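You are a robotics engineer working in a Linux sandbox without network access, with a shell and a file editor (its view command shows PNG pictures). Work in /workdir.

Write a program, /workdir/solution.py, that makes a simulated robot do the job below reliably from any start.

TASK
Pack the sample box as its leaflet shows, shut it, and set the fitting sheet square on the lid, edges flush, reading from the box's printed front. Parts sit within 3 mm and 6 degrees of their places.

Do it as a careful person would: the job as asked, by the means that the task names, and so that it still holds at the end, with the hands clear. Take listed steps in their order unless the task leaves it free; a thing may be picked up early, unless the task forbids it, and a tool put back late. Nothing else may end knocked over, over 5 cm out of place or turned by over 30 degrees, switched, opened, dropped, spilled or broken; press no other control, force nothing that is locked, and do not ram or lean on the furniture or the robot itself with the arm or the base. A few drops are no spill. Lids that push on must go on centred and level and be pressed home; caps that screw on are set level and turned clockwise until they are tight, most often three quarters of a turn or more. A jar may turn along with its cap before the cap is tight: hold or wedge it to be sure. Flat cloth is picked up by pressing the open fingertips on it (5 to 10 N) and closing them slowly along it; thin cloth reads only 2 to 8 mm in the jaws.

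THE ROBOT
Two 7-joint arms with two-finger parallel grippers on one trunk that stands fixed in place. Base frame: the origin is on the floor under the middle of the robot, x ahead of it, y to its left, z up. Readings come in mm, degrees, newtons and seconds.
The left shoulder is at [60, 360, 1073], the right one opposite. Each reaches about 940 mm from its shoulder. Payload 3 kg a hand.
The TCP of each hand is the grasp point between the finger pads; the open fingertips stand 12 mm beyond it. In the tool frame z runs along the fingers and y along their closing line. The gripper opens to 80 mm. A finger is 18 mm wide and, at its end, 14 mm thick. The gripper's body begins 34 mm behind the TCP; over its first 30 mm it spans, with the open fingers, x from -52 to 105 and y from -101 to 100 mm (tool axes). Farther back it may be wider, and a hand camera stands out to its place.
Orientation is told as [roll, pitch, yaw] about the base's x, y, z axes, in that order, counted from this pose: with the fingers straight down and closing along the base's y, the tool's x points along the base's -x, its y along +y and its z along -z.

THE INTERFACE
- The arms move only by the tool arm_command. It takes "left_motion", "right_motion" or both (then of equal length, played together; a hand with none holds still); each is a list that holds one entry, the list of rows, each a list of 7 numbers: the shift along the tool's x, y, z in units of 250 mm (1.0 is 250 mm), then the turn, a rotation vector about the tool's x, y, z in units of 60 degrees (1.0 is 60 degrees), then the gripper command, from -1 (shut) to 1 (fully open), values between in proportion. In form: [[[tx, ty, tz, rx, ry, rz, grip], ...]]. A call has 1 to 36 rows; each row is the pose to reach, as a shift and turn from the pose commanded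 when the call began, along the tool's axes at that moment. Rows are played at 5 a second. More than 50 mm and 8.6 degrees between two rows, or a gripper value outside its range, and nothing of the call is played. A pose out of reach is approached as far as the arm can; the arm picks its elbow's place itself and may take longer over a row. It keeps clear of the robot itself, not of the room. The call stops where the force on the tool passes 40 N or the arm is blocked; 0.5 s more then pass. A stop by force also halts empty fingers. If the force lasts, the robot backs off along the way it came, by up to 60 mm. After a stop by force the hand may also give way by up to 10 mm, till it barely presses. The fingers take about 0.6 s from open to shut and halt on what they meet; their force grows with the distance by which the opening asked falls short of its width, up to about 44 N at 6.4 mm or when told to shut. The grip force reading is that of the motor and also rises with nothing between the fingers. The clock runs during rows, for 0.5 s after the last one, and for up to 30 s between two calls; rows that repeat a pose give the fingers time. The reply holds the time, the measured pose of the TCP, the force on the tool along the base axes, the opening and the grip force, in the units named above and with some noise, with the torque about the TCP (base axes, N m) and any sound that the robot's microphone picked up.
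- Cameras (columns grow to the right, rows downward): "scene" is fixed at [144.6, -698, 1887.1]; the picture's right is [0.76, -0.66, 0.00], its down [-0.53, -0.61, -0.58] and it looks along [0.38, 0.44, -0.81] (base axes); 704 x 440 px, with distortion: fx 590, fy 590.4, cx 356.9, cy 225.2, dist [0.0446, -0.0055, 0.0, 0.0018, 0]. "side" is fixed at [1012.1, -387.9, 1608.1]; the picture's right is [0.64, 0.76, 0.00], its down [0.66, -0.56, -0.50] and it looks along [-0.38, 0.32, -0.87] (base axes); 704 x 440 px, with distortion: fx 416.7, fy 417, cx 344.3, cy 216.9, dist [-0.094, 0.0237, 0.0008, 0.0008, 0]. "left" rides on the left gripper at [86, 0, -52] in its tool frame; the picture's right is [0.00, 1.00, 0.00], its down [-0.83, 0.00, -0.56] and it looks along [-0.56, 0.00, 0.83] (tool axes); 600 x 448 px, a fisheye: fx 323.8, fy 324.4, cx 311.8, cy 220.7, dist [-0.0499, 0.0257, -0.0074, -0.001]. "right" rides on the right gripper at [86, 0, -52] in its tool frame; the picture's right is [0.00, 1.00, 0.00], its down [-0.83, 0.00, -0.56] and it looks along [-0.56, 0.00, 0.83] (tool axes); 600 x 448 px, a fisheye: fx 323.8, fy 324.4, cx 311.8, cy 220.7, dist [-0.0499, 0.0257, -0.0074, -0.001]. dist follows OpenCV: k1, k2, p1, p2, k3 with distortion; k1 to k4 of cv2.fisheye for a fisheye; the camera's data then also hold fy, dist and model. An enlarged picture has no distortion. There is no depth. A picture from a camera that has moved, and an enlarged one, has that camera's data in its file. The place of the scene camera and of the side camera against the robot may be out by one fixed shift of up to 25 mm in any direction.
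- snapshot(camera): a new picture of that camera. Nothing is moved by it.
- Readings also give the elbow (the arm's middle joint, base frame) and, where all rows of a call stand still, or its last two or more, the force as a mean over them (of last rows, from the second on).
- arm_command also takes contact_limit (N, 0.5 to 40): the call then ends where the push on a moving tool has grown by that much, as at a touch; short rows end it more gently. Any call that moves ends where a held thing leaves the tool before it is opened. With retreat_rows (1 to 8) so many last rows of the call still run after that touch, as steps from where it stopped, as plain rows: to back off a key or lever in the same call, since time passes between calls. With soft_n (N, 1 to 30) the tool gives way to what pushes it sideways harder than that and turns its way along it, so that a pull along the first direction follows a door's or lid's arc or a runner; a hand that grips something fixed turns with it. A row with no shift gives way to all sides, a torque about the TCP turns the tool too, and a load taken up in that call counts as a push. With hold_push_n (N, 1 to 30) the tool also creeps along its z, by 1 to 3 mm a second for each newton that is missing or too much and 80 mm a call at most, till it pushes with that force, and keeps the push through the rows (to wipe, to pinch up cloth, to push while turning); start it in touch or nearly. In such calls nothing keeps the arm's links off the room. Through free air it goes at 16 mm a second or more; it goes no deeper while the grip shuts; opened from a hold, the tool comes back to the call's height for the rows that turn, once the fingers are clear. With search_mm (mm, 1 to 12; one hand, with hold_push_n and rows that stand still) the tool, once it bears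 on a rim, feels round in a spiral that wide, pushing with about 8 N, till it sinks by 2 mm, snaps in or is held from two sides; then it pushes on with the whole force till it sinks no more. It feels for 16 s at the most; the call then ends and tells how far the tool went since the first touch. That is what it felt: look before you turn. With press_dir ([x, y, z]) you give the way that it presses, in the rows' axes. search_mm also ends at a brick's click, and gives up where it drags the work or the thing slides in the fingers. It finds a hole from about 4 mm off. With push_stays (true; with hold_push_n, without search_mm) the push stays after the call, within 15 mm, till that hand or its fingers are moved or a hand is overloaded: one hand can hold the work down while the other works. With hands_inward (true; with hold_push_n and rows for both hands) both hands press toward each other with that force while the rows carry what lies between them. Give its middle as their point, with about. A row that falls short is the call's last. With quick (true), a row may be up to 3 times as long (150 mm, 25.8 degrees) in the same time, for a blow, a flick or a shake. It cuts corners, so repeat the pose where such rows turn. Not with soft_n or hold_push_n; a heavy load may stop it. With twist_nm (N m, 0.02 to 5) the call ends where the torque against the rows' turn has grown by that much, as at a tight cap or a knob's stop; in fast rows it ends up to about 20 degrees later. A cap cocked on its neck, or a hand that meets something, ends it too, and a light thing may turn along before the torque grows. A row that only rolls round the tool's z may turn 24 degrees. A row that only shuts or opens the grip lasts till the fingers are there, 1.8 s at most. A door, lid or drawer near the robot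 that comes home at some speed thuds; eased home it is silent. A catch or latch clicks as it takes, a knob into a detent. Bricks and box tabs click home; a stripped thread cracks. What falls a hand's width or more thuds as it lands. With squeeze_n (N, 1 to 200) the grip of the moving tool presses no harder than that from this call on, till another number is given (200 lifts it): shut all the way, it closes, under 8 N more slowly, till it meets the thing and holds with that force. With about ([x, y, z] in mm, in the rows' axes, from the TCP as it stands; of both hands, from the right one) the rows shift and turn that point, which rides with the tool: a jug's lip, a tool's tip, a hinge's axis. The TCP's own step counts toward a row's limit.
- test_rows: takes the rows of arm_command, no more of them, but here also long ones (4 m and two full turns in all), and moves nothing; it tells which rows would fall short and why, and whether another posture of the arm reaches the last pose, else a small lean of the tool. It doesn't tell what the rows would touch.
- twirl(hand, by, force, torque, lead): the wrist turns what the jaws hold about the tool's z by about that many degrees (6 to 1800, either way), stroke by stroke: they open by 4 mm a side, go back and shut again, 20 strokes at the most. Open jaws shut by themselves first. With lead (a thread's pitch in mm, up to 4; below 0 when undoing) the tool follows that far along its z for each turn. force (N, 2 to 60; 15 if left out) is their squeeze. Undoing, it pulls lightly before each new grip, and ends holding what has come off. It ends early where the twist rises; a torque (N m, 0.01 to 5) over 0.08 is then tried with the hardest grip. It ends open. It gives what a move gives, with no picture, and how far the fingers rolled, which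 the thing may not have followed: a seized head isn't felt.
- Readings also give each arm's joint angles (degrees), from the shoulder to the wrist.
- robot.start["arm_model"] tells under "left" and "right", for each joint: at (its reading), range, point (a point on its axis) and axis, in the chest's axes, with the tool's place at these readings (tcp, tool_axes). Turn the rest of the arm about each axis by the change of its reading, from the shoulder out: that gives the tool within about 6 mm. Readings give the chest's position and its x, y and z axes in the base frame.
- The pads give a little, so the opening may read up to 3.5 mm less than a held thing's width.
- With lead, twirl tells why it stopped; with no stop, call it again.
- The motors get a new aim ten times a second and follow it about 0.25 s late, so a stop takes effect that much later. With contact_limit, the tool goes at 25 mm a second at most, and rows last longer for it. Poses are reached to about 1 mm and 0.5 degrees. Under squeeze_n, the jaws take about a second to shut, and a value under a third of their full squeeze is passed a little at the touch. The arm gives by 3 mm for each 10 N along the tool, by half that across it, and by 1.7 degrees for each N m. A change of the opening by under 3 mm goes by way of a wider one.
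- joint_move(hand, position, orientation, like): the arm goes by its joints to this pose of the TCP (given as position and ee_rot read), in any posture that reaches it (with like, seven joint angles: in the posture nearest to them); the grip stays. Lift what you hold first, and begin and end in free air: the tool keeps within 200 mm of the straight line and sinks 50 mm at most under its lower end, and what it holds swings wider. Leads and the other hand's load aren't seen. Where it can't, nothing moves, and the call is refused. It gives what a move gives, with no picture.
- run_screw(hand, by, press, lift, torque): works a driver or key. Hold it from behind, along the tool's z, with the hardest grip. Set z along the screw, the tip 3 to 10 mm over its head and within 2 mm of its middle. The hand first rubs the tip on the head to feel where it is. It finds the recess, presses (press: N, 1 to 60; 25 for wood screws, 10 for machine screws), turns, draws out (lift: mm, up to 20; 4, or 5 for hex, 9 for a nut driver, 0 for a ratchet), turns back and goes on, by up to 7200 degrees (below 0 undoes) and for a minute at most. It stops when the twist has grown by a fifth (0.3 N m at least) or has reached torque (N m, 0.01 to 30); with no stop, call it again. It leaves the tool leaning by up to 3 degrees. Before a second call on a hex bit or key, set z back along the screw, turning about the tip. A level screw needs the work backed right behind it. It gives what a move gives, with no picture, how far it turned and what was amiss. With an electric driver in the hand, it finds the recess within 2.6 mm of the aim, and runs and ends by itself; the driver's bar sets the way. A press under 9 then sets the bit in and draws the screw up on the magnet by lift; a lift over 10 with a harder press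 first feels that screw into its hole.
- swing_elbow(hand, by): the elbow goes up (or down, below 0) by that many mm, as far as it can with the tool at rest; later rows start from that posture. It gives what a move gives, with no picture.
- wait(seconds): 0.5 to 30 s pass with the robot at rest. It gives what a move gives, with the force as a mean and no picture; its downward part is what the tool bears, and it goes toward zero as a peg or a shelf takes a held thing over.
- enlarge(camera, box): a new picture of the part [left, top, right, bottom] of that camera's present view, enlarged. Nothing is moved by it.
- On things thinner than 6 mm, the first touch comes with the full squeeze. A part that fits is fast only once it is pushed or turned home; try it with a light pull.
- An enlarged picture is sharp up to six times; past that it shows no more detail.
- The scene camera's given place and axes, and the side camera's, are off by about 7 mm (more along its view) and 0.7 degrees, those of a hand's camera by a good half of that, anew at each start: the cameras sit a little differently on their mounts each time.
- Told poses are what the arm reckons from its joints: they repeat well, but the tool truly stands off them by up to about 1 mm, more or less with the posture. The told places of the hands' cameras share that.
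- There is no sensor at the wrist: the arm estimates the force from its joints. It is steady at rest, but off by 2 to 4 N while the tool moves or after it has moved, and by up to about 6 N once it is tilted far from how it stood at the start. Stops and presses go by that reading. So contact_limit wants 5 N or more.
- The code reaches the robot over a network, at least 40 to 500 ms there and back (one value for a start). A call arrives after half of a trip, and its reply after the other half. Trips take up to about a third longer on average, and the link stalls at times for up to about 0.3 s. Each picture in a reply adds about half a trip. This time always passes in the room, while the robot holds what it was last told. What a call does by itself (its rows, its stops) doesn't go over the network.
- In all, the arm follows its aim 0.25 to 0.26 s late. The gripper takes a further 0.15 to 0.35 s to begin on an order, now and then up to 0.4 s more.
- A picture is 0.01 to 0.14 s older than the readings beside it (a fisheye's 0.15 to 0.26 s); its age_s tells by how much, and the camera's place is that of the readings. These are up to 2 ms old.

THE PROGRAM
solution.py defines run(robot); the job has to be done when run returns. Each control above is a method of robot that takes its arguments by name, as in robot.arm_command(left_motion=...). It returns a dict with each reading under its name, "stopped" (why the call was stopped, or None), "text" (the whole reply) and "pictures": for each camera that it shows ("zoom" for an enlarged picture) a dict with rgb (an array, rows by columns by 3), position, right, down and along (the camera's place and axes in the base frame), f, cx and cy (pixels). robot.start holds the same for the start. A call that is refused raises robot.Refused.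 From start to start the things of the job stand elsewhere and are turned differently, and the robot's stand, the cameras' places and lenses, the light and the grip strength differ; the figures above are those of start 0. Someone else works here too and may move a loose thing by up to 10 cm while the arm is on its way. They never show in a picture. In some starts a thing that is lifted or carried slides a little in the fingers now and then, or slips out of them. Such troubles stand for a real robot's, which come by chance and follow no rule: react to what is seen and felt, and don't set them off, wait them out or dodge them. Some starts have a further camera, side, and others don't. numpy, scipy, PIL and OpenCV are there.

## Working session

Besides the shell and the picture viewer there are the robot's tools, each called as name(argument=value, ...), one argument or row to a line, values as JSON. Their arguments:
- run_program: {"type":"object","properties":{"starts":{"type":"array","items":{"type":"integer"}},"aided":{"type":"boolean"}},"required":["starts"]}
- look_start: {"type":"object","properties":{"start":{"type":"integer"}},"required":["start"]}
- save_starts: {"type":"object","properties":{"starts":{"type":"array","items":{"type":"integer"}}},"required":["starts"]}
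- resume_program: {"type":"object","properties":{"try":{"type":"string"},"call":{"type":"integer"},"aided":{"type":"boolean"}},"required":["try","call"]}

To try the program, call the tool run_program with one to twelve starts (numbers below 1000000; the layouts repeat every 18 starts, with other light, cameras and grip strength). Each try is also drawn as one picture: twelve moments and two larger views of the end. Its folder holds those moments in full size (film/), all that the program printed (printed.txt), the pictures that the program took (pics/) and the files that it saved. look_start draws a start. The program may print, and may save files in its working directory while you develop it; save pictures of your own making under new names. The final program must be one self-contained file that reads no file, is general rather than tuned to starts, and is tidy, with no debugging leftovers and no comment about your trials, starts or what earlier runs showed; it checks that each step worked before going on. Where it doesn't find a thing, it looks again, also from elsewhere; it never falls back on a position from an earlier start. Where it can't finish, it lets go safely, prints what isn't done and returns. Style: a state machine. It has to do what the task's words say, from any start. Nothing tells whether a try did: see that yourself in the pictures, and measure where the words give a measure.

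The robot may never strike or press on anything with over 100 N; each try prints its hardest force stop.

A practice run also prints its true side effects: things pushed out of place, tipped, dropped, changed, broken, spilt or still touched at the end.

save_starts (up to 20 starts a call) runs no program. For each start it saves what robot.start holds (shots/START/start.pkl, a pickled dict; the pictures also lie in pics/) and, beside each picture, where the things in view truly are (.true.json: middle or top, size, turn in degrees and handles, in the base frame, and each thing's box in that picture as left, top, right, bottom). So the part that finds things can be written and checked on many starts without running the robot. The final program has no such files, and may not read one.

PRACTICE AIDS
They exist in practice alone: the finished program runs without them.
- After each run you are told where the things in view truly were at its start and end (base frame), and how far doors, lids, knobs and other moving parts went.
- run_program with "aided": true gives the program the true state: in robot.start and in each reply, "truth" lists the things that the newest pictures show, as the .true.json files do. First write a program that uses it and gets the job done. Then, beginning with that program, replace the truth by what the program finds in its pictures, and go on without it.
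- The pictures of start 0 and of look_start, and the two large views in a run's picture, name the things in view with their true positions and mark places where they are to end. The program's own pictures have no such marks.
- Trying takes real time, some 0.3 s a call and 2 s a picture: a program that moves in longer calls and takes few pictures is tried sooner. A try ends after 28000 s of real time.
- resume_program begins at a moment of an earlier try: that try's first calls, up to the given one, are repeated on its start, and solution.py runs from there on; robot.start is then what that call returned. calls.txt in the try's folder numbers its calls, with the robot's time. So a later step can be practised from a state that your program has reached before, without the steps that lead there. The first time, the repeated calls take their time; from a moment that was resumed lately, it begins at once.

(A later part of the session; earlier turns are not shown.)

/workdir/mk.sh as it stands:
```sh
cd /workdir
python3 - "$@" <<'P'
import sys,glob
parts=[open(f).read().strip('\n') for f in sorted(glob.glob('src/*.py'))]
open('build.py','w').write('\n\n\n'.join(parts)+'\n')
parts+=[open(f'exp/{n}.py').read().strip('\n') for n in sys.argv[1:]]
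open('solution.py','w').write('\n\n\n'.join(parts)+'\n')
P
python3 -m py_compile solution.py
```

```bash
cd /workdir && sed -n 1,360p src/60_job.py
```

```text
# ---------------------------------------------------------------- the job

# Views: the camera's x, y and height, the tool's yaw, and the slant of the line of sight.
FIRST_VIEWS = ((430, -130, 450, 0, 22), (470, 60, 470, 0, 25), (470, -300, 470, 0, 25))
PART_VIEWS = ((-70, -280, 330, 10, 10), (50, -330, 330, 90, 20), (180, -250, 350, 160, 0), (110, -80, 340, 195, 8))
SLANTED_BOX_VIEW, BOX_VIEW, FRONT_VIEW = (0, 20, 330, -45, 22), (-60, -20, 350, 0, 15), (-170, 0, 320, 0, 35)
CLOSE_BOX_VIEW, SHEET_VIEW = (-40, 0, 250, 0, 10), (-150, 185, 260, -50, 36)
LID_VIEWS = {"right": (140, -210, 340, 100, 25), "left": (10, 130, 340, 10, 12)}
BEHIND_VIEWS = ((190, -190, 340, 110, 25), (210, -50, 360, 150, 0))
LEFT_VIEWS = ((-80, 10, 330, 10, 12), (-90, 230, 330, 0, 12), (20, 300, 330, -90, 18), (130, 170, 340, -175, 5))

PECKS = 0.0, 0.0, -1.0, 1.0, -1.8, 1.8

# Scooping: the sheet's tilt, the fingers' slope and their opening, from under the edge to the grip.
SCOOP = ((2, 40, 80), (6, 33, 70), (10, 26, 56), (14, 20, 40), (18, 19, 20), (20, 20, 8), (20, 20, 0))
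LANDING, UNSCOOP = (17, 17, 0), ((17, 17, 8), (13, 20, 40), (10, 26, 66), (8.5, 36, 80))
SCOOP_SLOPE, SCOOP_INSET, PAD_BACK = 42.0, 8.0, 8.0
SCOOP_POSTURE = [40.0, 8.0, -28.0, 137.0, -116.0, 18.0, 46.0]
SHEET_RUN_ON = 15.0  # by this much the sheet runs on over the lid as it is let go


def scoop_pose(sheet, pivot, skew, sheet_tilt, slope, opening):
    """The tool with its lower pad under the end of a sheet that tilts about a line at this x.

    A skewed hand takes the sheet near its corner, which would otherwise touch the palm.
    """
    arm = pivot + SHEET_LENGTH / 2 - SCOOP_INSET
    touch = shift(pivot - arm * cos(sheet_tilt), -1.3 * skew, arm * sin(sheet_tilt) - SHEET_THICKNESS)
    slant = turn(y=sheet_tilt) @ turn(z=skew) @ turn(y=slope - sheet_tilt - 90)
    return sheet @ touch @ slant @ tool_pose((0, 0, 0), -90) @ shift(0, opening / 2, PAD_BACK)


class Job:
    """The state machine. Each state is a method that returns the next one."""

    def __init__(self, robot):
        self.robot = robot
        self.scene = Scene()
        self.right, self.left = (Arm(robot, name) for name in HANDS)
        self.planners = {arm: Planner(self.scene, arm) for arm in (self.right, self.left)}
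        self.arm = self.right
        self.attempts = Counter()
        self.part = self.hold = self.span = None
        self.sheet_hold = None
        self.holding_lid = self.sheet_set = False

    @property
    def planner(self):
        return self.planners[self.arm]

    def laden(self, arm):
        return arm is self.arm and self.hold is not None

    def run(self):
        state = self.survey
        try:
            while state:
                if self.scene.astray and not self.holding_lid:
                    self.find_box()
                state = state()
        except (Trouble, self.robot.Refused) as trouble:
            print("Stopped:", trouble)
            self.let_go()
        for arm in (self.right, self.left):
            self.park(arm)
        self.report()

    def attempt(self, what, limit):
        self.attempts[what] += 1
        if self.attempts[what] > limit:
            raise Trouble(f"could not {what}")

    def report(self):
        left_over = [f"pack the {part.name}" for part in PARTS if part not in self.scene.packed]
        left_over += ["shut the lid"] * bool(self.scene.lid) + ["set the sheet on the lid"] * (not self.sheet_set)
        print("Not done: " + ", ".join(left_over) if left_over else "Done.")

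    # Moving about and looking

    def soar(self, arm, goal, jaws):
        """Rises above everything and goes to a pose that is as high, by the joints if the straight way ends at a limit."""
        rise = CRUISE - arm.pose[2, 3]
        if rise > 30:
            arm.move(shift(z=rise) @ arm.pose)
        return arm.move(goal, jaws=jaws) or not arm.stopped and arm.take_posture(goal, HOME_POSTURE)

    def park(self, arm):
        goal = arm.viewpoint(np.array([330, 400 * arm.side, TABLE + 420]), 0, tilt(arm.mount))
        for _ in range(2):
            if gap(arm.pose, goal)[0] > 30:
                self.soar(arm, goal, arm.jaws)
        return gap(arm.pose, goal)[0] < 100

    def make_room(self, arm):
        """Only one arm at a time moves over the bench."""
        if not self.holding_lid and not self.park(self.left if arm is self.right else self.right):
            raise Trouble("one arm is in the way of the other")

    def fly(self, arm, goal):
        self.make_room(arm)
        return self.soar(arm, goal, arm.jaws if self.laden(arm) else FULL_OPENING)

    def travel(self, arm, goal, jaws=None, load=()):
        self.make_room(arm)
        opening = arm.opening if jaws is None else max(jaws, arm.opening)
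        stops = self.planners[arm].route(goal, opening, load)
        return stops is not None and arm.move(*stops, jaws=jaws, step=25.0 if load else 40.0)

    def look(self, arm):
        """Takes a picture and brings the scene up to date with it."""
        view = arm.picture()
        if self.laden(arm):
            view.blinds.append((arm.pose @ self.hold, self.part.half + 2))
        view.shows_box = self.scene.take_in(view)
        if self.scene.ground:
            self.scene.review(view)
        return view

    def viewpoint(self, arm, spot, frame=None):
        frame = self.scene.box if frame is None else frame
        return arm.viewpoint(carry(frame, spot[:3]), heading(frame) + spot[3], spot[4])

    def look_from(self, arm, spot, frame=None):
        self.fly(arm, self.viewpoint(arm, spot, frame))
        return self.look(arm)

    def find_box(self):
        for spot in FIRST_VIEWS:
            view = self.look_from(self.right, spot, shift(z=TABLE))
            if view.shows_box:
                return view
        raise Trouble("the box is not to be seen")

    def take_stock(self, views):
        """Looks for every part that is unaccounted for, and maps the ground."""
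        for part in self.missing():
            self.scene.find_part(part, views)
        for view in views:
            self.scene.map_ground(view)

    def missing(self):
        return [part for part in PARTS if part not in {**self.scene.packed, **self.scene.loose, **self.scene.doubtful}]

    def measure_lid(self, arm):
        for spot in (LID_VIEWS[arm.name], FRONT_VIEW):
            angle = self.scene.lid_angle(self.look_from(arm, spot))
            if angle is not None:
                self.scene.lid = 0.0 if angle < 2.0 else LID_OPEN if angle > LID_OPEN - 10 else angle
                return self.scene.lid
        raise Trouble("the lid is not to be seen")

    def find_sheet(self, views):
        """Looks for the sheet on its rest, on the shut lid and on the bench."""
        heights = [REST_SIZE[2]] + [LID_TOP] * (not self.scene.lid) + [0.0]
        self.scene.sheet = None
        if not any(self.scene.find_sheet(views, height + SHEET_THICKNESS) for height in heights):
            return False
        if self.sheet_lies_at(REST_SIZE[2]):
            self.scene.rest = self.scene.sheet @ shift(z=-SHEET_THICKNESS - REST_SIZE[2] / 2)
        return True

    def sheet_lies_at(self, height):
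        return abs(self.scene.sheet[2, 3] - TABLE - height) < 6

    # States: taking stock

    def survey(self):
        views = [self.find_box()] + [self.look_from(self.right, spot) for spot in (SLANTED_BOX_VIEW, *PART_VIEWS)]
        left_views = [self.look_from(self.left, spot) for spot in LEFT_VIEWS]
        for fixture in FIXTURES:
            self.scene.find_fixture(fixture, views + left_views)
        self.find_sheet(left_views)
        self.take_stock(views + left_views)
        return self.choose

    def tactic(self, part, lid):
        """The state, arm and part with which to get at this part, with the lid at this angle, or None."""
        planners = [planner for arm, planner in self.planners.items() if arm is self.right or lid == LID_OPEN]
        for planner in planners:
            if planner.best_grasp(part, lid=lid):
                return self.pick, planner.arm, part
        near = [other for other, pose in self.scene.loose.items()
                if other is not part and gap(pose, self.scene.loose[part])[0] < 130]
        for planner, other in product(planners, near):
            if planner.best_grasp(other, lid=lid) and planner.best_grasp(part, [other], lid):
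                return self.pick, planner.arm, other
        return next(((self.drag, planner.arm, part) for planner in planners if planner.dragging(part, lid)), None)

    def choose(self):
        """Decides which part to take up next and how, and whether the lid has to make way for it."""
        scene = self.scene
        waiting = [part for part in PARTS if part not in scene.packed]
        if scene.doubtful:
            return self.examine
        if not waiting:
            return self.inspect
        for planner in self.planners.values():
            planner.verdicts.clear()
        if self.holding_lid:
            tactics = (self.tactic(part, LID_AJAR) for part in waiting if part in scene.loose and not self.tactic(part, LID_OPEN))
            state, self.arm, self.part = next(filter(None, tactics), (self.open_lid, self.right, None))
            return state
        self.part = waiting[0]
        if self.part in scene.loose:
            tactic = self.tactic(self.part, LID_OPEN)
            if tactic:
                state, self.arm, self.part = tactic
                return state
            if self.tactic(self.part, LID_AJAR):
                return self.hold_lid
            del scene.loose[self.part]
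        return self.search

    def search(self):
        """Looks over the bench again; a part that is nowhere on it lies under the lid."""
        self.attempt(f"find the {self.part.name} where a hand can take it", 5)
        views = []
        for spot in (*PART_VIEWS, BOX_VIEW):
            views.append(self.look_from(self.right, spot))
            if self.scene.find_part(self.part, views[-1:]):
                break
        self.take_stock(views)
        return self.hold_lid if self.part in self.missing() and not self.holding_lid else self.choose

    def examine(self):
        """Looks at a doubtful part from several sides, until it is clear where it lies and which way up."""
        arm, scene = self.right, self.scene
        part = next(iter(scene.doubtful))
        self.attempt(f"make out how the {part.name} lies", 20)
        views, guesses, weight = [], [], 0.0

        def likeliest():
            return max((scene.weigh(part, guess, views) for guess in guesses), key=lambda verdict: verdict[0])

        for tool in self.planners[arm].peeks(part):
            self.travel(arm, tool, FULL_OPENING)
            views.append(self.look(arm))
            guesses += scene.guesses(part, views[-1])
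            if guesses:
                arm.enlarge(views[-1], carry(likeliest()[2], CORNERS * part.half))
                weight, marked, pose = likeliest()
                if weight:
                    scene.doubtful[part] = pose
                if marked and part is not RAIL:
                    break
        scene.settle(part, weight > 0)
        return self.choose

    # States: the lid

    def take_lid(self):
        """Takes the lid's side edge loosely between the left fingers; tells whether that worked."""
        arm, scene = self.left, self.scene
        self.look_from(arm, LID_VIEWS["left"])
        box, (pose, opening) = scene.box, cage(scene.box, scene.lid)
        if self.travel(arm, shift(*40 * box[:3, 1]) @ pose, opening + 30):
            self.look(arm)
            self.holding_lid = scene.box_stands_at(box) and arm.move(pose, step=15.0, contact_limit=8) and arm.grip(opening)
            if not self.holding_lid:
                self.leave_lid()
        return self.holding_lid

    def lead_lid(self, to):
        scene = self.scene
        poses, openings = zip(*(cage(scene.box, angle) for angle in np.linspace(scene.lid, to, int(abs(to - scene.lid) / 4) + 2)))
        self.left.play(poses, openings)
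        scene.lid = to
        scene.doubt_box(2.0)

    def leave_lid(self):
        arm = self.left
        arm.move(shift(*40 * self.scene.box[:3, 1]) @ arm.pose, step=10.0)
        arm.move(shift(z=90) @ arm.pose)
        self.holding_lid = False

    def lay_lid_back(self):
        self.park(self.right)
        self.lead_lid(LID_OPEN - 2)
        self.left.grip(self.left.jaws + 25)
        self.leave_lid()
        self.scene.lid = LID_OPEN

    def hold_lid(self):
        """Holds the lid ajar with the left hand, so that the right one gets at what lay under it."""
        self.attempt("get at what lies under the lid", 5)
        if self.take_lid():
            self.lead_lid(LID_AJAR)
            self.take_stock([self.look_from(self.right, spot) for spot in BEHIND_VIEWS])
        return self.choose

    def open_lid(self):
        self.attempt("open the lid again", 7)
        if self.holding_lid or self.take_lid():
            self.lay_lid_back()
        if not self.measure_lid(self.left):
            raise Trouble("the lid fell shut")
        return self.choose if self.scene.lid == LID_OPEN else self.open_lid

    def shut_lid(self):
        self.attempt("shut the lid", 3)
        if self.take_lid():
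            self.lead_lid(LID_AJAR)
            self.leave_lid()
            self.scene.lid = 0.0
        return self.shut_lid if self.measure_lid(self.left) > LID_AJAR else self.press_lid

    def press_lid(self):
        """Presses the lid home near its front edge."""
        arm, scene = self.left, self.scene
        self.attempt("press the lid home", 3)
        home = scene.box @ tool_pose((25 - BOX_DEPTH / 2, 0, LID_TOP + TIP))
        if self.travel(arm, shift(z=15 + BOX_DEPTH * sin(scene.lid)) @ home, 0.0):
            arm.move(shift(z=-6) @ home, step=3.0, contact_limit=12)
            arm.move(shift(z=40) @ home, step=15.0)
        return self.press_lid if self.measure_lid(arm) else self.locate_sheet

    # States: the parts

    def pick(self):
        arm, part, scene = self.arm, self.part, self.scene
        self.attempt(f"pick up the {part.name}", 16)
        arm.raise_elbow()
        for _ in range(3):
            planned = scene.loose[part]
            grasp = next((grasp for grasp in self.planner.grasps(part, planned, self.planner.room([part]))
                          if arm.can_follow([grasp.stand_off, grasp.tool])), None)
            if grasp is None or not self.travel(arm, grasp.stand_off, grasp.jaws):
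                self.planner.blocked += [grasp.tool] if grasp else []
                del scene.loose[part]
                break
            view = self.look(arm)
            if part not in scene.loose or scene.astray:
                break
            moved = scene.loose[part] @ inverse(planned)
            tool = view.aim(moved @ grasp.tool)
            if gap(tool, grasp.tool)[0] < 3 and self.planner.clear(self.planner.room([part]), tool, grasp.jaws, 1):
                return self.close_on(grasp, tool)
        return self.choose

    def drag(self):
        """Slides a part out of a tight corner under the fingertips."""
        arm, part, scene = self.arm, self.part, self.scene
        self.attempt(f"slide the {part.name} out", 5)
        planned, (tool, slide) = scene.loose[part], self.planner.dragging(part)
        if self.travel(arm, shift(z=STAND_OFF) @ tool, 0.0):
            self.look(arm)
            if part in scene.loose and gap(planned, scene.loose[part])[0] < 4 and not scene.astray:
                self.slide(arm, tool, slide, 9.0)
                scene.loose[part] = slide @ planned
                arm.grip(FULL_OPENING / 2)
                self.look(arm)
        return self.choose

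    def slide(self, arm, tool, motion, force):
        """Sets the fingertips on a thing at this pose, moves them while they press, and lifts them off.

        A thing turns under them only while it slides, so they go round small loops as they turn.
        """
        arm.move(shift(z=8) @ tool, step=20.0)
        arm.move(shift(z=-2) @ tool, step=1.5, contact_limit=5)
```

```bash
cd /workdir && sed -n 361,700p src/60_job.py
```

```text
        press = {"hold_push_n": force, "press_dir": (-arm.pose[2, :3]).tolist()}
        arm.play([arm.pose] * 3, **press)
        loops = int(abs(heading(motion)) / 8 + 0.9)
        way = arm.line(arm.pose, motion @ arm.pose, 3.0, abs(heading(motion)) / (14 * loops) if loops else 1.0)
        angles = np.linspace(0, 360 * loops, len(way) + 1)[1:]
        arm.play([shift(6 * cos(angle) - 6, 6 * sin(angle)) @ pose for angle, pose in zip(angles, way)], **press)
        arm.move(shift(z=12) @ arm.pose, step=5.0)
        arm.move(shift(z=STAND_OFF - 12) @ arm.pose, step=25.0)

    def close_on(self, grasp, tool):
        arm, part = self.arm, self.part
        away = shift(*STAND_OFF * grasp.out) @ tool
        arm.move(shift(*25 * grasp.out) @ tool, step=15.0)
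        if arm.move(tool, step=5.0, contact_limit=9):
            arm.settle(tool)
            arm.grip(0.0, squeeze_n=part.squeeze)
            if abs(arm.opening - grasp.span + 1) < 3.5:
                del self.scene.loose[part]
                self.hold, self.span = grasp.hold, grasp.span
                arm.move(away, step=8.0)
                return self.carry
            arm.grip(grasp.jaws)
        else:
            self.planner.blocked.append(tool)
        arm.move(away, step=15.0)
        self.scene.doubt(part, self.scene.loose[part])
        return self.choose

    def load(self):
        return [(self.hold, self.part.half)]

    def check_hold(self):
        """Looks at the part in the fingers; returns the picture, or None if it does not show how the part is held."""
        if not self.holding():
            return None
        view = self.look(self.arm)
        view.blinds.pop()
        hold = self.scene.fit_held(self.part, self.hold, view)
        if hold is None:
            self.arm.rest()
            return None
        self.hold = hold
        return view

    def holding(self):
        return self.arm.opening > min(self.part.size) / 2

    def carry(self):
        """Decides whether the part goes into the box now or is set down first."""
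        seen = self.check_hold()
        if not self.holding():
            return self.dropped
        due = next(part for part in PARTS if part not in self.scene.packed)
        ready = seen and self.part is due and self.scene.lid == LID_OPEN
        return self.pack if ready and self.planner.packing(self.part, self.hold, self.span) is not None else self.set_aside

    def set_aside(self):
        """Sets the part down on the bench, turning it toward upright if it has tumbled."""
        arm, part, planned = self.arm, self.part, self.hold
        self.attempt(f"set the {part.name} down", 16)
        arm.raise_elbow()
        parking = self.planner.parking(part, planned, self.span)
        if parking is None:
            raise Trouble(f"there is no room to set the {part.name} down")
        spot, pose = parking
        arrived = self.travel(arm, spot.stand_off, load=self.load())
        self.check_hold()
        if not self.holding():
            return self.dropped
        distance, angle = gap(planned, self.hold)
        if distance > 3 or angle > 3 or self.scene.astray:
            return self.set_aside
        goal, above = shift(z=-0.5) @ spot.tool @ planned @ inverse(self.hold), arm.pose
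        if arrived:
            arm.move(goal, step=5.0, contact_limit=7)
        if not self.holding():
            return self.dropped
        if not np.all(np.less(gap(arm.pose, goal), (4, 3))):
            self.planner.blocked.append(goal)
            arm.move(above, step=10.0)
            return self.set_aside
        self.release(spot.jaws, spot.out)
        if part in self.scene.upset:
            self.scene.doubt(part, pose)
        else:
            self.scene.loose[part] = pose
            self.look(arm)
        return self.choose

    def release(self, jaws, out):
        arm = self.arm
        arm.grip(jaws)
        self.hold = None
        arm.move(shift(*15 * out) @ arm.pose, step=5.0)
        arm.move(shift(*(STAND_OFF - 15) * out) @ arm.pose, step=20.0)

    def pack(self):
        """Brings the part over its pocket and down to the foam, steering by pictures that show both."""
        arm, part, scene = self.arm, self.part, self.scene
        self.attempt(f"get the {part.name} into its pocket", 6)
        view = None
        for height in (BOX_HEIGHT + 14, FOAM_TOP + 6):
            aim = self.planner.packing(part, self.hold, self.span)
            if aim is None:
                return self.withdraw
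            goal = scene.box @ shift(z=height + part.half[2] - aim[2, 3]) @ aim @ inverse(self.hold)
            arrived = self.lower(view.aim(goal)) if view else self.travel(arm, goal, load=self.load())
            closer = self.check_hold()
            if closer and not arrived:
                self.planner.blocked.append(scene.box @ aim @ inverse(self.hold))
            view = closer if closer and closer.shows_box else view
            if not (arrived and closer and view) or scene.astray:
                return self.withdraw
        return self.insert(view)

    def insert(self, view):
        """Sinks the part in its pocket; where it meets the rim, it is tried a little to either side."""
        arm, part, scene = self.arm, self.part, self.scene
        for aside in PECKS:
            aim = self.planner.packing(part, self.hold, self.span)
            if aim is None:
                break
            self.lower(view.aim(scene.box @ aim @ inverse(self.hold) @ shift(x=aside - part.recess)))
            closer = self.check_hold()
            if closer is None:
                break
            view = closer if closer.shows_box else view
            off = inverse(aim) @ inverse(scene.box) @ view.locate(arm.pose) @ self.hold
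            if np.abs(off[:2, 3]).max() < 2.2 and off[2, 3] < 1.5 and tilt(off) < 2.5:
                self.release(self.span + RELEASE_SWING - 2, UP)
                scene.doubt_box(3.0 if part is RAIL else 0.7)
                return self.check_pocket
            arm.move(shift(z=max(FOAM_TOP + 4 + part.half[2] - aim[2, 3] - off[2, 3], 3)) @ arm.pose, step=5.0)
        return self.withdraw

    def lower(self, goal):
        """Gets in line above the goal, then comes down on it by touch."""
        arm = self.arm
        above = shift(z=max(arm.pose[2, 3] - goal[2, 3], 0)) @ goal
        return arm.move(above, step=10.0, swing=3.0) and arm.move(goal, step=4.0, contact_limit=7)

    def withdraw(self):
        """Lifts the part out of the box for another go."""
        arm = self.arm
        if not self.holding():
            return self.dropped
        if self.scene.over_box(arm.pose):
            bottom = (arm.pose @ self.hold)[2, 3] - self.part.half[2]
            arm.move(shift(z=max(TABLE + BOX_HEIGHT + 30 - bottom, 20)) @ arm.pose, step=10.0)
        return self.carry

    def seated(self, part, view):
        """Whether the part lies in its pocket; where the picture leaves a doubt, a second one is taken from above it."""
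        scene = self.scene
        scene.packed[part] = part.seat()
        pose, seated = scene.fit_in_box(part, view)
        if not seated:
            pose, seated = scene.fit_in_box(part, self.look_from(self.right, (part.pocket[0] - 50, part.pocket[1] / 2, 240, 0, 15)))
        del scene.packed[part]
        if seated:
            scene.packed[part] = inverse(scene.box) @ pose
        elif pose is not None:
            scene.loose[part] = pose
        return seated

    def check_pocket(self):
        self.scene.packed[self.part] = self.part.seat()
        if not self.seated(self.part, self.look(self.arm)):
            return self.choose
        print(f"Packed the {self.part.name}.")
        return self.centre_rail if list(self.scene.packed) == [RAIL] else self.choose

    def centre_rail(self):
        """The rail's narrow foot lets it stand toward the front of its pocket; the shut fingers then push it to the middle."""
        arm, scene = self.right, self.scene
        self.attempts["centre the rail"] += 1
        if RAIL not in scene.packed or RAIL.pocket[0] - scene.packed[RAIL][0, 3] < 1.3 or self.attempts["centre the rail"] > 3:
            return self.choose
        box, end = scene.box, tool_pose((RAIL.pocket[0] - RAIL.half[1] - FINGER_WIDTH / 2 + 0.3, 0, FOAM_TOP + 1.5 + TIP))
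        if self.travel(arm, box @ shift(-8, 0, 35) @ end, 0.0):
            view = self.look(arm)
            start, goal = (view.aim(scene.box @ shift(-back) @ end) for back in (8, 0))
            if view.shows_box and scene.box_stands_at(box) and self.lower(start):
                arm.move(goal, step=1.0, contact_limit=12)
                arm.move(start, step=4.0)
                scene.doubt_box(2.0)
            arm.move(shift(z=STAND_OFF) @ arm.pose, step=20.0)
        self.seated(RAIL, self.look_from(arm, CLOSE_BOX_VIEW))
        return self.centre_rail

    def inspect(self):
        """A last look at every part in the box before the lid hides them."""
        self.attempt("get every part to lie in its pocket", 4)
        view = self.look_from(self.right, CLOSE_BOX_VIEW)
        return self.shut_lid if all(self.seated(part, view) for part in PARTS) else self.choose

    def dropped(self):
        arm, part = self.arm, self.part
        print(f"The {part.name} slipped out of the fingers.")
        self.scene.doubt(part, shift(*(arm.pose @ self.hold)[:2, 3], TABLE + part.half[2]) @ turn(z=heading(arm.pose @ self.hold)))
        self.hold = None
        arm.move(shift(z=60) @ arm.pose, step=20.0)
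        return self.choose

    # States: the sheet

    def locate_sheet(self):
        self.attempt("find the sheet", 6)
        views = []
        for spot in LEFT_VIEWS:
            views.append(self.look_from(self.left, spot))
            if len(views) > 1 and self.find_sheet(views):
                return self.square_sheet if self.sheet_lies_at(LID_TOP) else self.scoop_sheet
        return self.locate_sheet

    def scoop_sheet(self):
        """Gets the lower finger under the end of the sheet that overhangs its rest, and lifts it into the grip."""
        arm, scene = self.left, self.scene
        self.attempt("pick up the sheet", 4)
        if not self.sheet_lies_at(REST_SIZE[2]):
            raise Trouble("the sheet lies flat on the bench")
        end = turn(z=0 if scene.sheet[0, 0] > 0 else 180)

        def pose(*stage):
            return scoop_pose(scene.sheet @ end, REST_SIZE[0] / 2, *stage)

        def before(back):
            return shift(*(scene.sheet @ end)[:3, :3] @ [-back, 0, -2.5]) @ pose(skew, 0, SCOOP_SLOPE, FULL_OPENING)

        skew = next((skew for skew in range(0, 30, 3) if arm.bend(pose(skew, *SCOOP[-1])) > 30), 30)
        self.fly(arm, shift(z=170) @ before(35))
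        arm.take_posture(shift(z=150) @ before(35), SCOOP_POSTURE)
        if not (arm.move(shift(z=30) @ before(35), step=20.0) and arm.move(before(35), step=5.0, contact_limit=9)):
            return self.locate_sheet
        sheet = scene.fit_sheet(scene.sheet, [self.look(arm)], 2.0)
        if sheet is None:
            return self.locate_sheet
        scene.sheet = sheet
        arm.settle(before(30))
        arm.move(before(0), step=6.0, contact_limit=9)
        for stage in SCOOP:
            arm.move(pose(skew, *stage), jaws=stage[2], step=5.0, swing=3.0)
        arm.grip(0.0, squeeze_n=200)
        self.sheet_hold = scene.sheet, end, skew
        scene.sheet = None
        return self.lay_sheet

    def lay_sheet(self):
        """Brings the sheet round over the lid and lays it there, a little askew where the wrist bends no farther."""
        arm, scene = self.left, self.scene
        self.attempt("lay the sheet on the lid", 4)
        box, (_, end, skew) = scene.box, self.sheet_hold
        for askew in range(0, 46, 2):
            place = scene.sheet_place @ end @ turn(z=-askew)
            landing = scoop_pose(place, SHEET_LENGTH / 2, skew, *LANDING)
            if arm.bend(landing) + arm.droop(landing) < -14 * self.attempts["lay the sheet on the lid"]:
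                break
        if self.swing_sheet(shift(z=100) @ landing):
            self.look(arm)
            if scene.box_stands_at(box) and self.unscoop(place, SHEET_LENGTH / 2):
                scene.covered = True
                return self.locate_sheet
        if not arm.lost_hold:
            return self.lay_sheet
        print("The sheet slipped out of the fingers.")
        self.leave_sheet()
        return self.locate_sheet

    def swing_sheet(self, goal):
        """Takes the sheet to a pose in free air. It is turned while it hangs, which keeps the wrist clear of its limits."""
        arm = self.left
        arm.move(shift(z=max(TABLE + 220 - arm.pose[2, 3], 0)) @ arm.pose, step=15.0)
        hanging = [tool_pose((*carry(at, (0, 0, 100))[:2], TABLE + 330), yaw_of(at)) for at in (arm.pose, goal)]
        if not arm.stopped:
            arm.move(*hanging, goal, step=25.0, swing=5.0)
        return arm.nearly_at(goal)

    def unscoop(self, place, pivot):
        """Lowers the sheet on to this place and draws the finger out from under it; tells whether it got there."""
        arm, skew = self.left, self.sheet_hold[2]
        place = place @ shift(-SHEET_RUN_ON)
        landing = shift(z=1) @ scoop_pose(place, pivot, skew, *LANDING)
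        arm.move(shift(z=20) @ landing, step=15.0)
        if arm.stopped or not (arm.move(landing, step=8.0) or arm.nearly_at(landing)):
            return False
        for stage in UNSCOOP:
            arm.move(scoop_pose(place, pivot, skew, *stage), jaws=stage[2], step=5.0, swing=3.0)
        arm.move(shift(*-36 * place[:3, 0]) @ arm.pose, step=3.0)
        self.leave_sheet()
        return True

    def leave_sheet(self):
        arm, self.sheet_hold = self.left, None
        arm.move(shift(z=max(CRUISE - arm.pose[2, 3], 0)) @ arm.pose, step=25.0)
        arm.take_posture(self.viewpoint(arm, LEFT_VIEWS[0]), HOME_POSTURE)

    def square_sheet(self):
        """Turns and slides the sheet under the open fingertips until its edges are flush with the lid's."""
        arm, scene = self.left, self.scene
        self.attempt("square the sheet", 12)
        view = self.look_from(arm, SHEET_VIEW)
        scene.sheet = scene.fit_sheet(scene.sheet, [view], 6.0)
        if scene.sheet is None or not view.shows_box:
            return self.locate_sheet
        error = inverse(scene.sheet_place) @ scene.sheet
        off = np.linalg.norm(error[:2, 3]) + SHEET_LENGTH / 2 * abs(np.radians(heading(error)))
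        if off < (1.4 if self.attempts["square the sheet"] < 8 else 2.4):
            self.sheet_set = True
            return None
        spin, middle = np.clip(-2 * heading(error), -120, 120), shift(*scene.sheet[:2, 3], scene.sheet_place[2, 3] + TIP)
        press = middle @ tool_pose((0, 0, 0), arm.middle_yaw(middle @ FINGERS_DOWN) - spin / 2)
        goal = shift(*scene.sheet_place[:2, 3], middle[2, 3]) @ turn(z=spin) @ turn_of(press)
        arm.move(shift(z=STAND_OFF) @ press)
        self.slide(arm, view.aim(press), goal @ inverse(press), 6.0)
        scene.sheet = scene.sheet_place
        scene.doubt_box(0.7)
        return self.square_sheet

    def let_go(self):
        """Puts down whatever a hand still holds."""
        if self.hold is not None:
            arm = self.arm
            arm.move(shift(z=TABLE - (arm.pose @ self.hold)[2, 3]) @ arm.pose, step=5.0, contact_limit=7)
            self.release(self.span + RELEASE_SWING, UP)
        if self.holding_lid:
            self.lay_lid_back()
        if self.sheet_hold:
            source, end, skew = self.sheet_hold
            if self.swing_sheet(shift(z=130) @ scoop_pose(source @ end, REST_SIZE[0] / 2, skew, *LANDING)):
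                self.unscoop(source @ end, REST_SIZE[0] / 2)


def run(robot):
    Job(robot).run()
```

```bash
cd /workdir && sh mk.sh && wc -l solution.py && cat exp/dbg.py && cat exp/dropbox.py exp/nosearch.py && cat tools/rv.py tools/final.py
```

```text
2397 solution.py
import json, time, traceback
_T={}; _N=[0]; _J=[None]
_TN={'rail':'sample rail','small block':'small show block','medium block':'medium show block','large block':'large show block','white pot':'white cap pot','orange pack':'orange seal pack','yellow pot':'yellow grease pot'}
np.set_printoptions(precision=2,suppress=True,linewidth=200)
_LOG=open('log.txt','w'); _print=print; _SAID=[]
def print(*a):
    _print(*a,file=_LOG,flush=True)
    if str(a[0]).startswith(('Stopped','Not done','Done','The ','Traceback')): _SAID.append(' '.join(map(str,a))[:110])
def _f(p): return 'None' if p is None else f'{place_of(p)} {rotvec(p)}'
class _R:
    def __init__(s,r): s.r=r; s.start=r.start; s.Refused=r.Refused; s.n=0; s.t=0
    def __getattr__(s,k):
        def call(**a):
            try: z=getattr(s.r,k)(**a)
            except s.r.Refused as e: print('  REFUSED',k,e); raise
            s.n+=1; s.t=z.get('time_s',s.t); s.last=z
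            for t in z.get('truth') or []: _T[t['name']]=t
            if z.get('stopped'): print(f'  #{s.n} STOP',z['stopped'][8:75])
            if z.get('heard'): print(f'  #{s.n} heard',z['heard'])
            if k=='test_rows' and 'fall short' in z['text']: print(f'  #{s.n} test:',z['text'][:160].replace('\n',' '))
            if k=='arm_command': s.cmd=z
            if k=='swing_elbow': print('   elbow',z[a['hand']+'_joint angles'])
            return z
        return call
def _wrap(cls,name,after):
    f=getattr(cls,name)
    def g(*a,**k):
        r=f(*a,**k); after(r,*a,**k); return r
    setattr(cls,name,g)
def _pic(v,arm):
    j=_J[0]; z=j.robot.last; p=z['pictures'][arm.name]; n=f'v{j.robot.n:03d}'; v.name=n
    cv2.imwrite(n+'.png',p['rgb'][:,:,::-1]); d={k:(x.tolist() if hasattr(x,'tolist') else x) for k,x in p.items() if k!='rgb'}
    sc=j.scene; d.update(tool=arm.pose.tolist(),width=arm.opening,hand=arm.name,truth=z.get('truth'),state=sc.state.tolist(),cover=sc.cover.tolist(),lid=sc.lid,
        part=j.part and j.part.name,hold=None if j.hold is None else j.hold.tolist(),doubtful={p.name:q.tolist() for p,q in sc.doubtful.items()},upset=[p.name for p in sc.upset],packed={p.name:q.tolist() for p,q in sc.packed.items()},loose={p.name:q.tolist() for p,q in sc.loose.items()},
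        sheet=None if sc.sheet is None else sc.sheet.tolist(),rest=None if sc.rest is None else sc.rest.tolist(),bench={k:x.tolist() for k,x in sc.bench.items()})
    json.dump(d,open(n+'.json','w'))
_wrap(Arm,'picture',_pic)
def _play(r,arm,poses,*a,**k):
    if not r: print(f'  #{_J[0].robot.n} short',arm.name,np.array(gap(arm.pose,poses[-1])),'joints',_J[0].robot.cmd[arm.name+'_joint angles'],'F',_J[0].robot.cmd[arm.name+'_contact_force'],'w',arm.opening)
_wrap(Arm,'play',_play)
_wrap(Scene,'take_in',lambda r,s,v: None if r else print('  ',v.name,'no box'))
def _held(r,s,part,hold,v):
    o='' if r is None or not v.shows_box else 'in box '+_f(inverse(s.box@part.seat())@v.true_tool@r)
    print('  ',v.name,'held w',v.opening,'d',_f(None if r is None else r@inverse(hold)),o)
_wrap(Scene,'fit_held',_held)
_wrap(Scene,'fit_in_box',lambda r,s,p,v: print('  ',v.name,'pocket',r[1],_f(None if r[0] is None else inverse(s.box@p.seat())@r[0])))
_wrap(Scene,'lid_angle',lambda r,s,v: print('  ',v.name,'lid',r and round(r,1),_T.get('sample box lid',{}).get('now','')))
_wrap(Scene,'find_part',lambda r,s,p,vs: print('   find',p.name,r and carry(inverse(s.box),place_of({**s.loose,**s.doubtful}[p])).round(),vs[-1].name))
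_wrap(Scene,'fit_sheet',lambda r,s,p,vs,*a: print('  ',vs[-1].name,'sheet',_f(None if r is None else inverse(s.sheet_place)@r)))
_wrap(Arm,'take_posture',lambda r,a,*z: print('   posture',a.name,_J[0].robot.last[a.name+'_joint angles']))
_wrap(Arm,'grip',lambda r,a,w,**k: w or print('   grip',a.opening))
_wrap(Scene,'find_fixture',lambda r,s,f,v: print('   fixtures',len(s.fixtures)))
_wrap(Planner,'parking',lambda r,s,p,h,w: print('   parking',r and _f(inverse(s.scene.box)@r[1]),r and yaw_and_lean(r[0].tool)))
def _tr(p):
    t=_T.get(_TN[p.name]); return t and (t['centre'],t['yaw'],t['tilt'])
_wrap(Scene,'settle',lambda r,s,p,f: print('   settle',p.name,*((place_of(s.loose[p]).round(),'z',s.loose[p][:3,2].round(2),'turns',p.turns(s.loose[p])) if f else ['MISSING']),'truth',_tr(p)))
_wrap(Scene,'doubt',lambda r,s,p,q: print('   doubt',p.name,place_of(q).round(),'truth',_tr(p)))
def _zoom(r,a,v,pts):
    if v.zoom:
        p=_J[0].robot.last['pictures']['zoom']; cv2.imwrite('z'+v.name+'.png',p['rgb'][:,:,::-1]); json.dump({k:(x.tolist() if hasattr(x,'tolist') else x) for k,x in p.items() if k!='rgb'},open('z'+v.name+'.json','w'))
_wrap(Arm,'enlarge',_zoom)
def _state(name):
    f=getattr(Job,name)
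    def g(j,*a):
        print(f'#{j.robot.n} t={j.robot.t:.0f} {name}',j.part.name+' '+j.arm.name[0] if j.part and name in('pick','search','set_aside','pack','drag') else '',
              *([round(yaw_and_lean(a[1])[0]),yaw_and_lean(a[1])[1].round(),'jaws',a[0].jaws,'out',a[0].out] if name=='close_on' else []))
        return f(j,*a)
    setattr(Job,name,g)
for _n in 'centre_rail examine press_lid inspect drag survey search hold_lid open_lid shut_lid pick close_on set_aside pack withdraw dropped locate_sheet scoop_sheet lay_sheet square_sheet'.split(): _state(_n)
def run(robot):
    j=_J[0]=Job(_R(robot))
    try: j.run()
    except Exception: print(traceback.format_exc())
    _print(' | '.join(_SAID)); print('calls',j.robot.n,'time',j.robot.t,'cpu',round(time.process_time()))
_DROPPED=set(); _carry=Job.carry
def _dropper(j):
    p=j.part; arm=j.arm; sc=j.scene
    due=next(q for q in PARTS if q not in sc.packed); first=int(abs(j.robot.start['right_position'][0])*10+SEED)%FIRST
    if p in _DROPPED or not j.holding() or j.holding_lid or p is not due or PARTS.index(p)<first or p.name not in WHICH: return _carry(j)
    _DROPPED.add(p); rg=np.random.default_rng(int(abs(sc.box[1,3])*100)+PARTS.index(p)+SEED)
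    room=j.planner.room([p]); here=inverse(sc.box)@arm.pose
    for _ in range(500):
        xy=(np.clip(p.pocket[0]+rg.uniform(-45,45),-72,60),rg.uniform(-112,p.pocket[1]+5))
        t=sc.box@shift(*xy)@turn(z=rg.uniform(-1,1)*60+wrap(rg.choice([90,180])-yaw_of(here))*.7)@turn_of(here)
        t=shift(z=TABLE+BOX_HEIGHT+rg.uniform(14,28)+p.half[2]-(t@j.hold)[2,3])@t
        if arm.reaches(t,125) and j.planner.clearance(room,t,p.size[0]*0+j.span+20,j.load())>6 and arm.can_follow([t]) and j.travel(arm,t,load=j.load()): break
    else: print('   no drop'); return _carry(j)
    if not j.holding(): return j.dropped
    arm.grip(j.span+20); arm.rest(); print('   forced drop',np.round(xy))
    return j.dropped
Job.carry=_dropper
WHICH=[p.name for p in PARTS]; SEED=0; FIRST=7
Job.inspect=lambda j: None
_search=Job.search
Job.search=lambda j: None if j.part in _DROPPED else _search(j)
import sys; sys.path.insert(0,'/workdir/tools')
from ds import *
import pickle,os
np.set_printoptions(precision=2,suppress=True,linewidth=200)
class RB: pass
PN={p.name:p for p in PARTS}
def rundir(n,s=None): return sorted(glob.glob(f'/workdir/runs/{int(n):03d}_start{"*" if s is None else s}'))[0]
def meta(d,n): return json.load(open(f'{d}/{n}.json'))
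def names(d): return sorted(os.path.basename(f)[:-5] for f in glob.glob(d+'/v[0-9]*.json'))
def job(d):
    s=int(d.split('start')[1])%18; rb=RB(); rb.start=pickle.load(open(f'/workdir/shots/{s}/start.pkl','rb')); return Job(rb)
def survey(d):
    j=job(d); sc=j.scene; views=[]
    for n in names(d):
        if meta(d,n)['loose']: break
        v=loadview(f'{d}/{n}'); v.name=n; v.shows_box=sc.take_in(v); views.append(v)
    for F in FIXTURES: sc.find_fixture(F,views)
    j.find_sheet([v for v in views if v.hand=='left']); j.take_stock(views)
    return j,views
def restore(j,d,n):
    m=meta(d,n); sc=j.scene; sc.state=np.array(m['state']); sc.cover=np.array(m['cover']); sc.lid=m['lid']
    sc.packed={PN[k]:np.array(x) for k,x in m['packed'].items()}; sc.loose={PN[k]:np.array(x) for k,x in m['loose'].items()}
    sc.doubtful={PN[k]:np.array(x) for k,x in m.get('doubtful',{}).items()}; sc.upset={PN[k] for k in m.get('upset',[])}
    sc.sheet=m['sheet'] and np.array(m['sheet']); sc.rest=m['rest'] and np.array(m['rest']); sc.bench={k:np.array(x) for k,x in m['bench'].items()}
    j.part=m['part'] and PN[m['part']]; j.hold=m['hold'] and np.array(m['hold'])
    if sc.ground is None: sc.ground=Ground(sc.box)
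    v=loadview(f'{d}/{n}'); v.name=n; (j.right if v.hand=='right' else j.left).pose=v.tool
    return v,m
def hmap(j,things=(),k=3):
    g=j.scene.ground; g.distance(np.zeros(3)); H=(g.distances<0).sum(2)*6
    im=cv2.applyColorMap(np.uint8(np.clip(H*1.5,0,255)),cv2.COLORMAP_JET); im[(H==0)&g.bench]=(120,150,170); im=cv2.resize(im,None,fx=k,fy=k,interpolation=0)
    for t in things:
        if 'size' in t:
            c=carry(inverse(g.frame)@shift(*t['centre'])@turn(z=t['yaw']),np.array([[1,1,0],[1,-1,0],[-1,-1,0],[-1,1,0]])*t['size']/2)
            cv2.polylines(im,[np.int32((c[:,1::-1]-[MAP_ZONE[1][0],MAP_ZONE[0][0]])/6*k+k/2)],True,(255,255,255))
    return np.ascontiguousarray(im[::-1,::-1]),H
import sys; sys.path.insert(0,'/workdir/tools')
from rv import *
TN={'rail':'sample rail','small block':'small show block','medium block':'medium show block','large block':'large show block','white pot':'white cap pot','orange pack':'orange seal pack','yellow pot':'yellow grease pot'}
for d in sorted(sum((glob.glob(f'/workdir/runs/{int(r):03d}_start*') for r in sys.argv[1:]),[])):
    if not names(d): continue
    T={}
    for n in names(d)[::-1]:
        t={x['name']:x for x in meta(d,n)['truth'] or []}
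        if 'white sample box' not in t: continue
        for p in PARTS:
            if p not in T and TN[p.name] in t and t[TN[p.name]]['centre'][2]>755:
                b=t['white sample box']; box=shift(*b['centre'][:2],TABLE)@turn(z=b['yaw']+90); x=t[TN[p.name]]
                T[p]=(carry(inverse(box),x['centre'])[:2]-p.pocket,x['tilt'])
    print(d.split('/')[-1],*[f"{p.name[:3]}({T[p][0][0]:.1f},{T[p][0][1]:.1f}{'' if T[p][1]<1 else ' T'+str(T[p][1])})" for p in PARTS if p in T])
```

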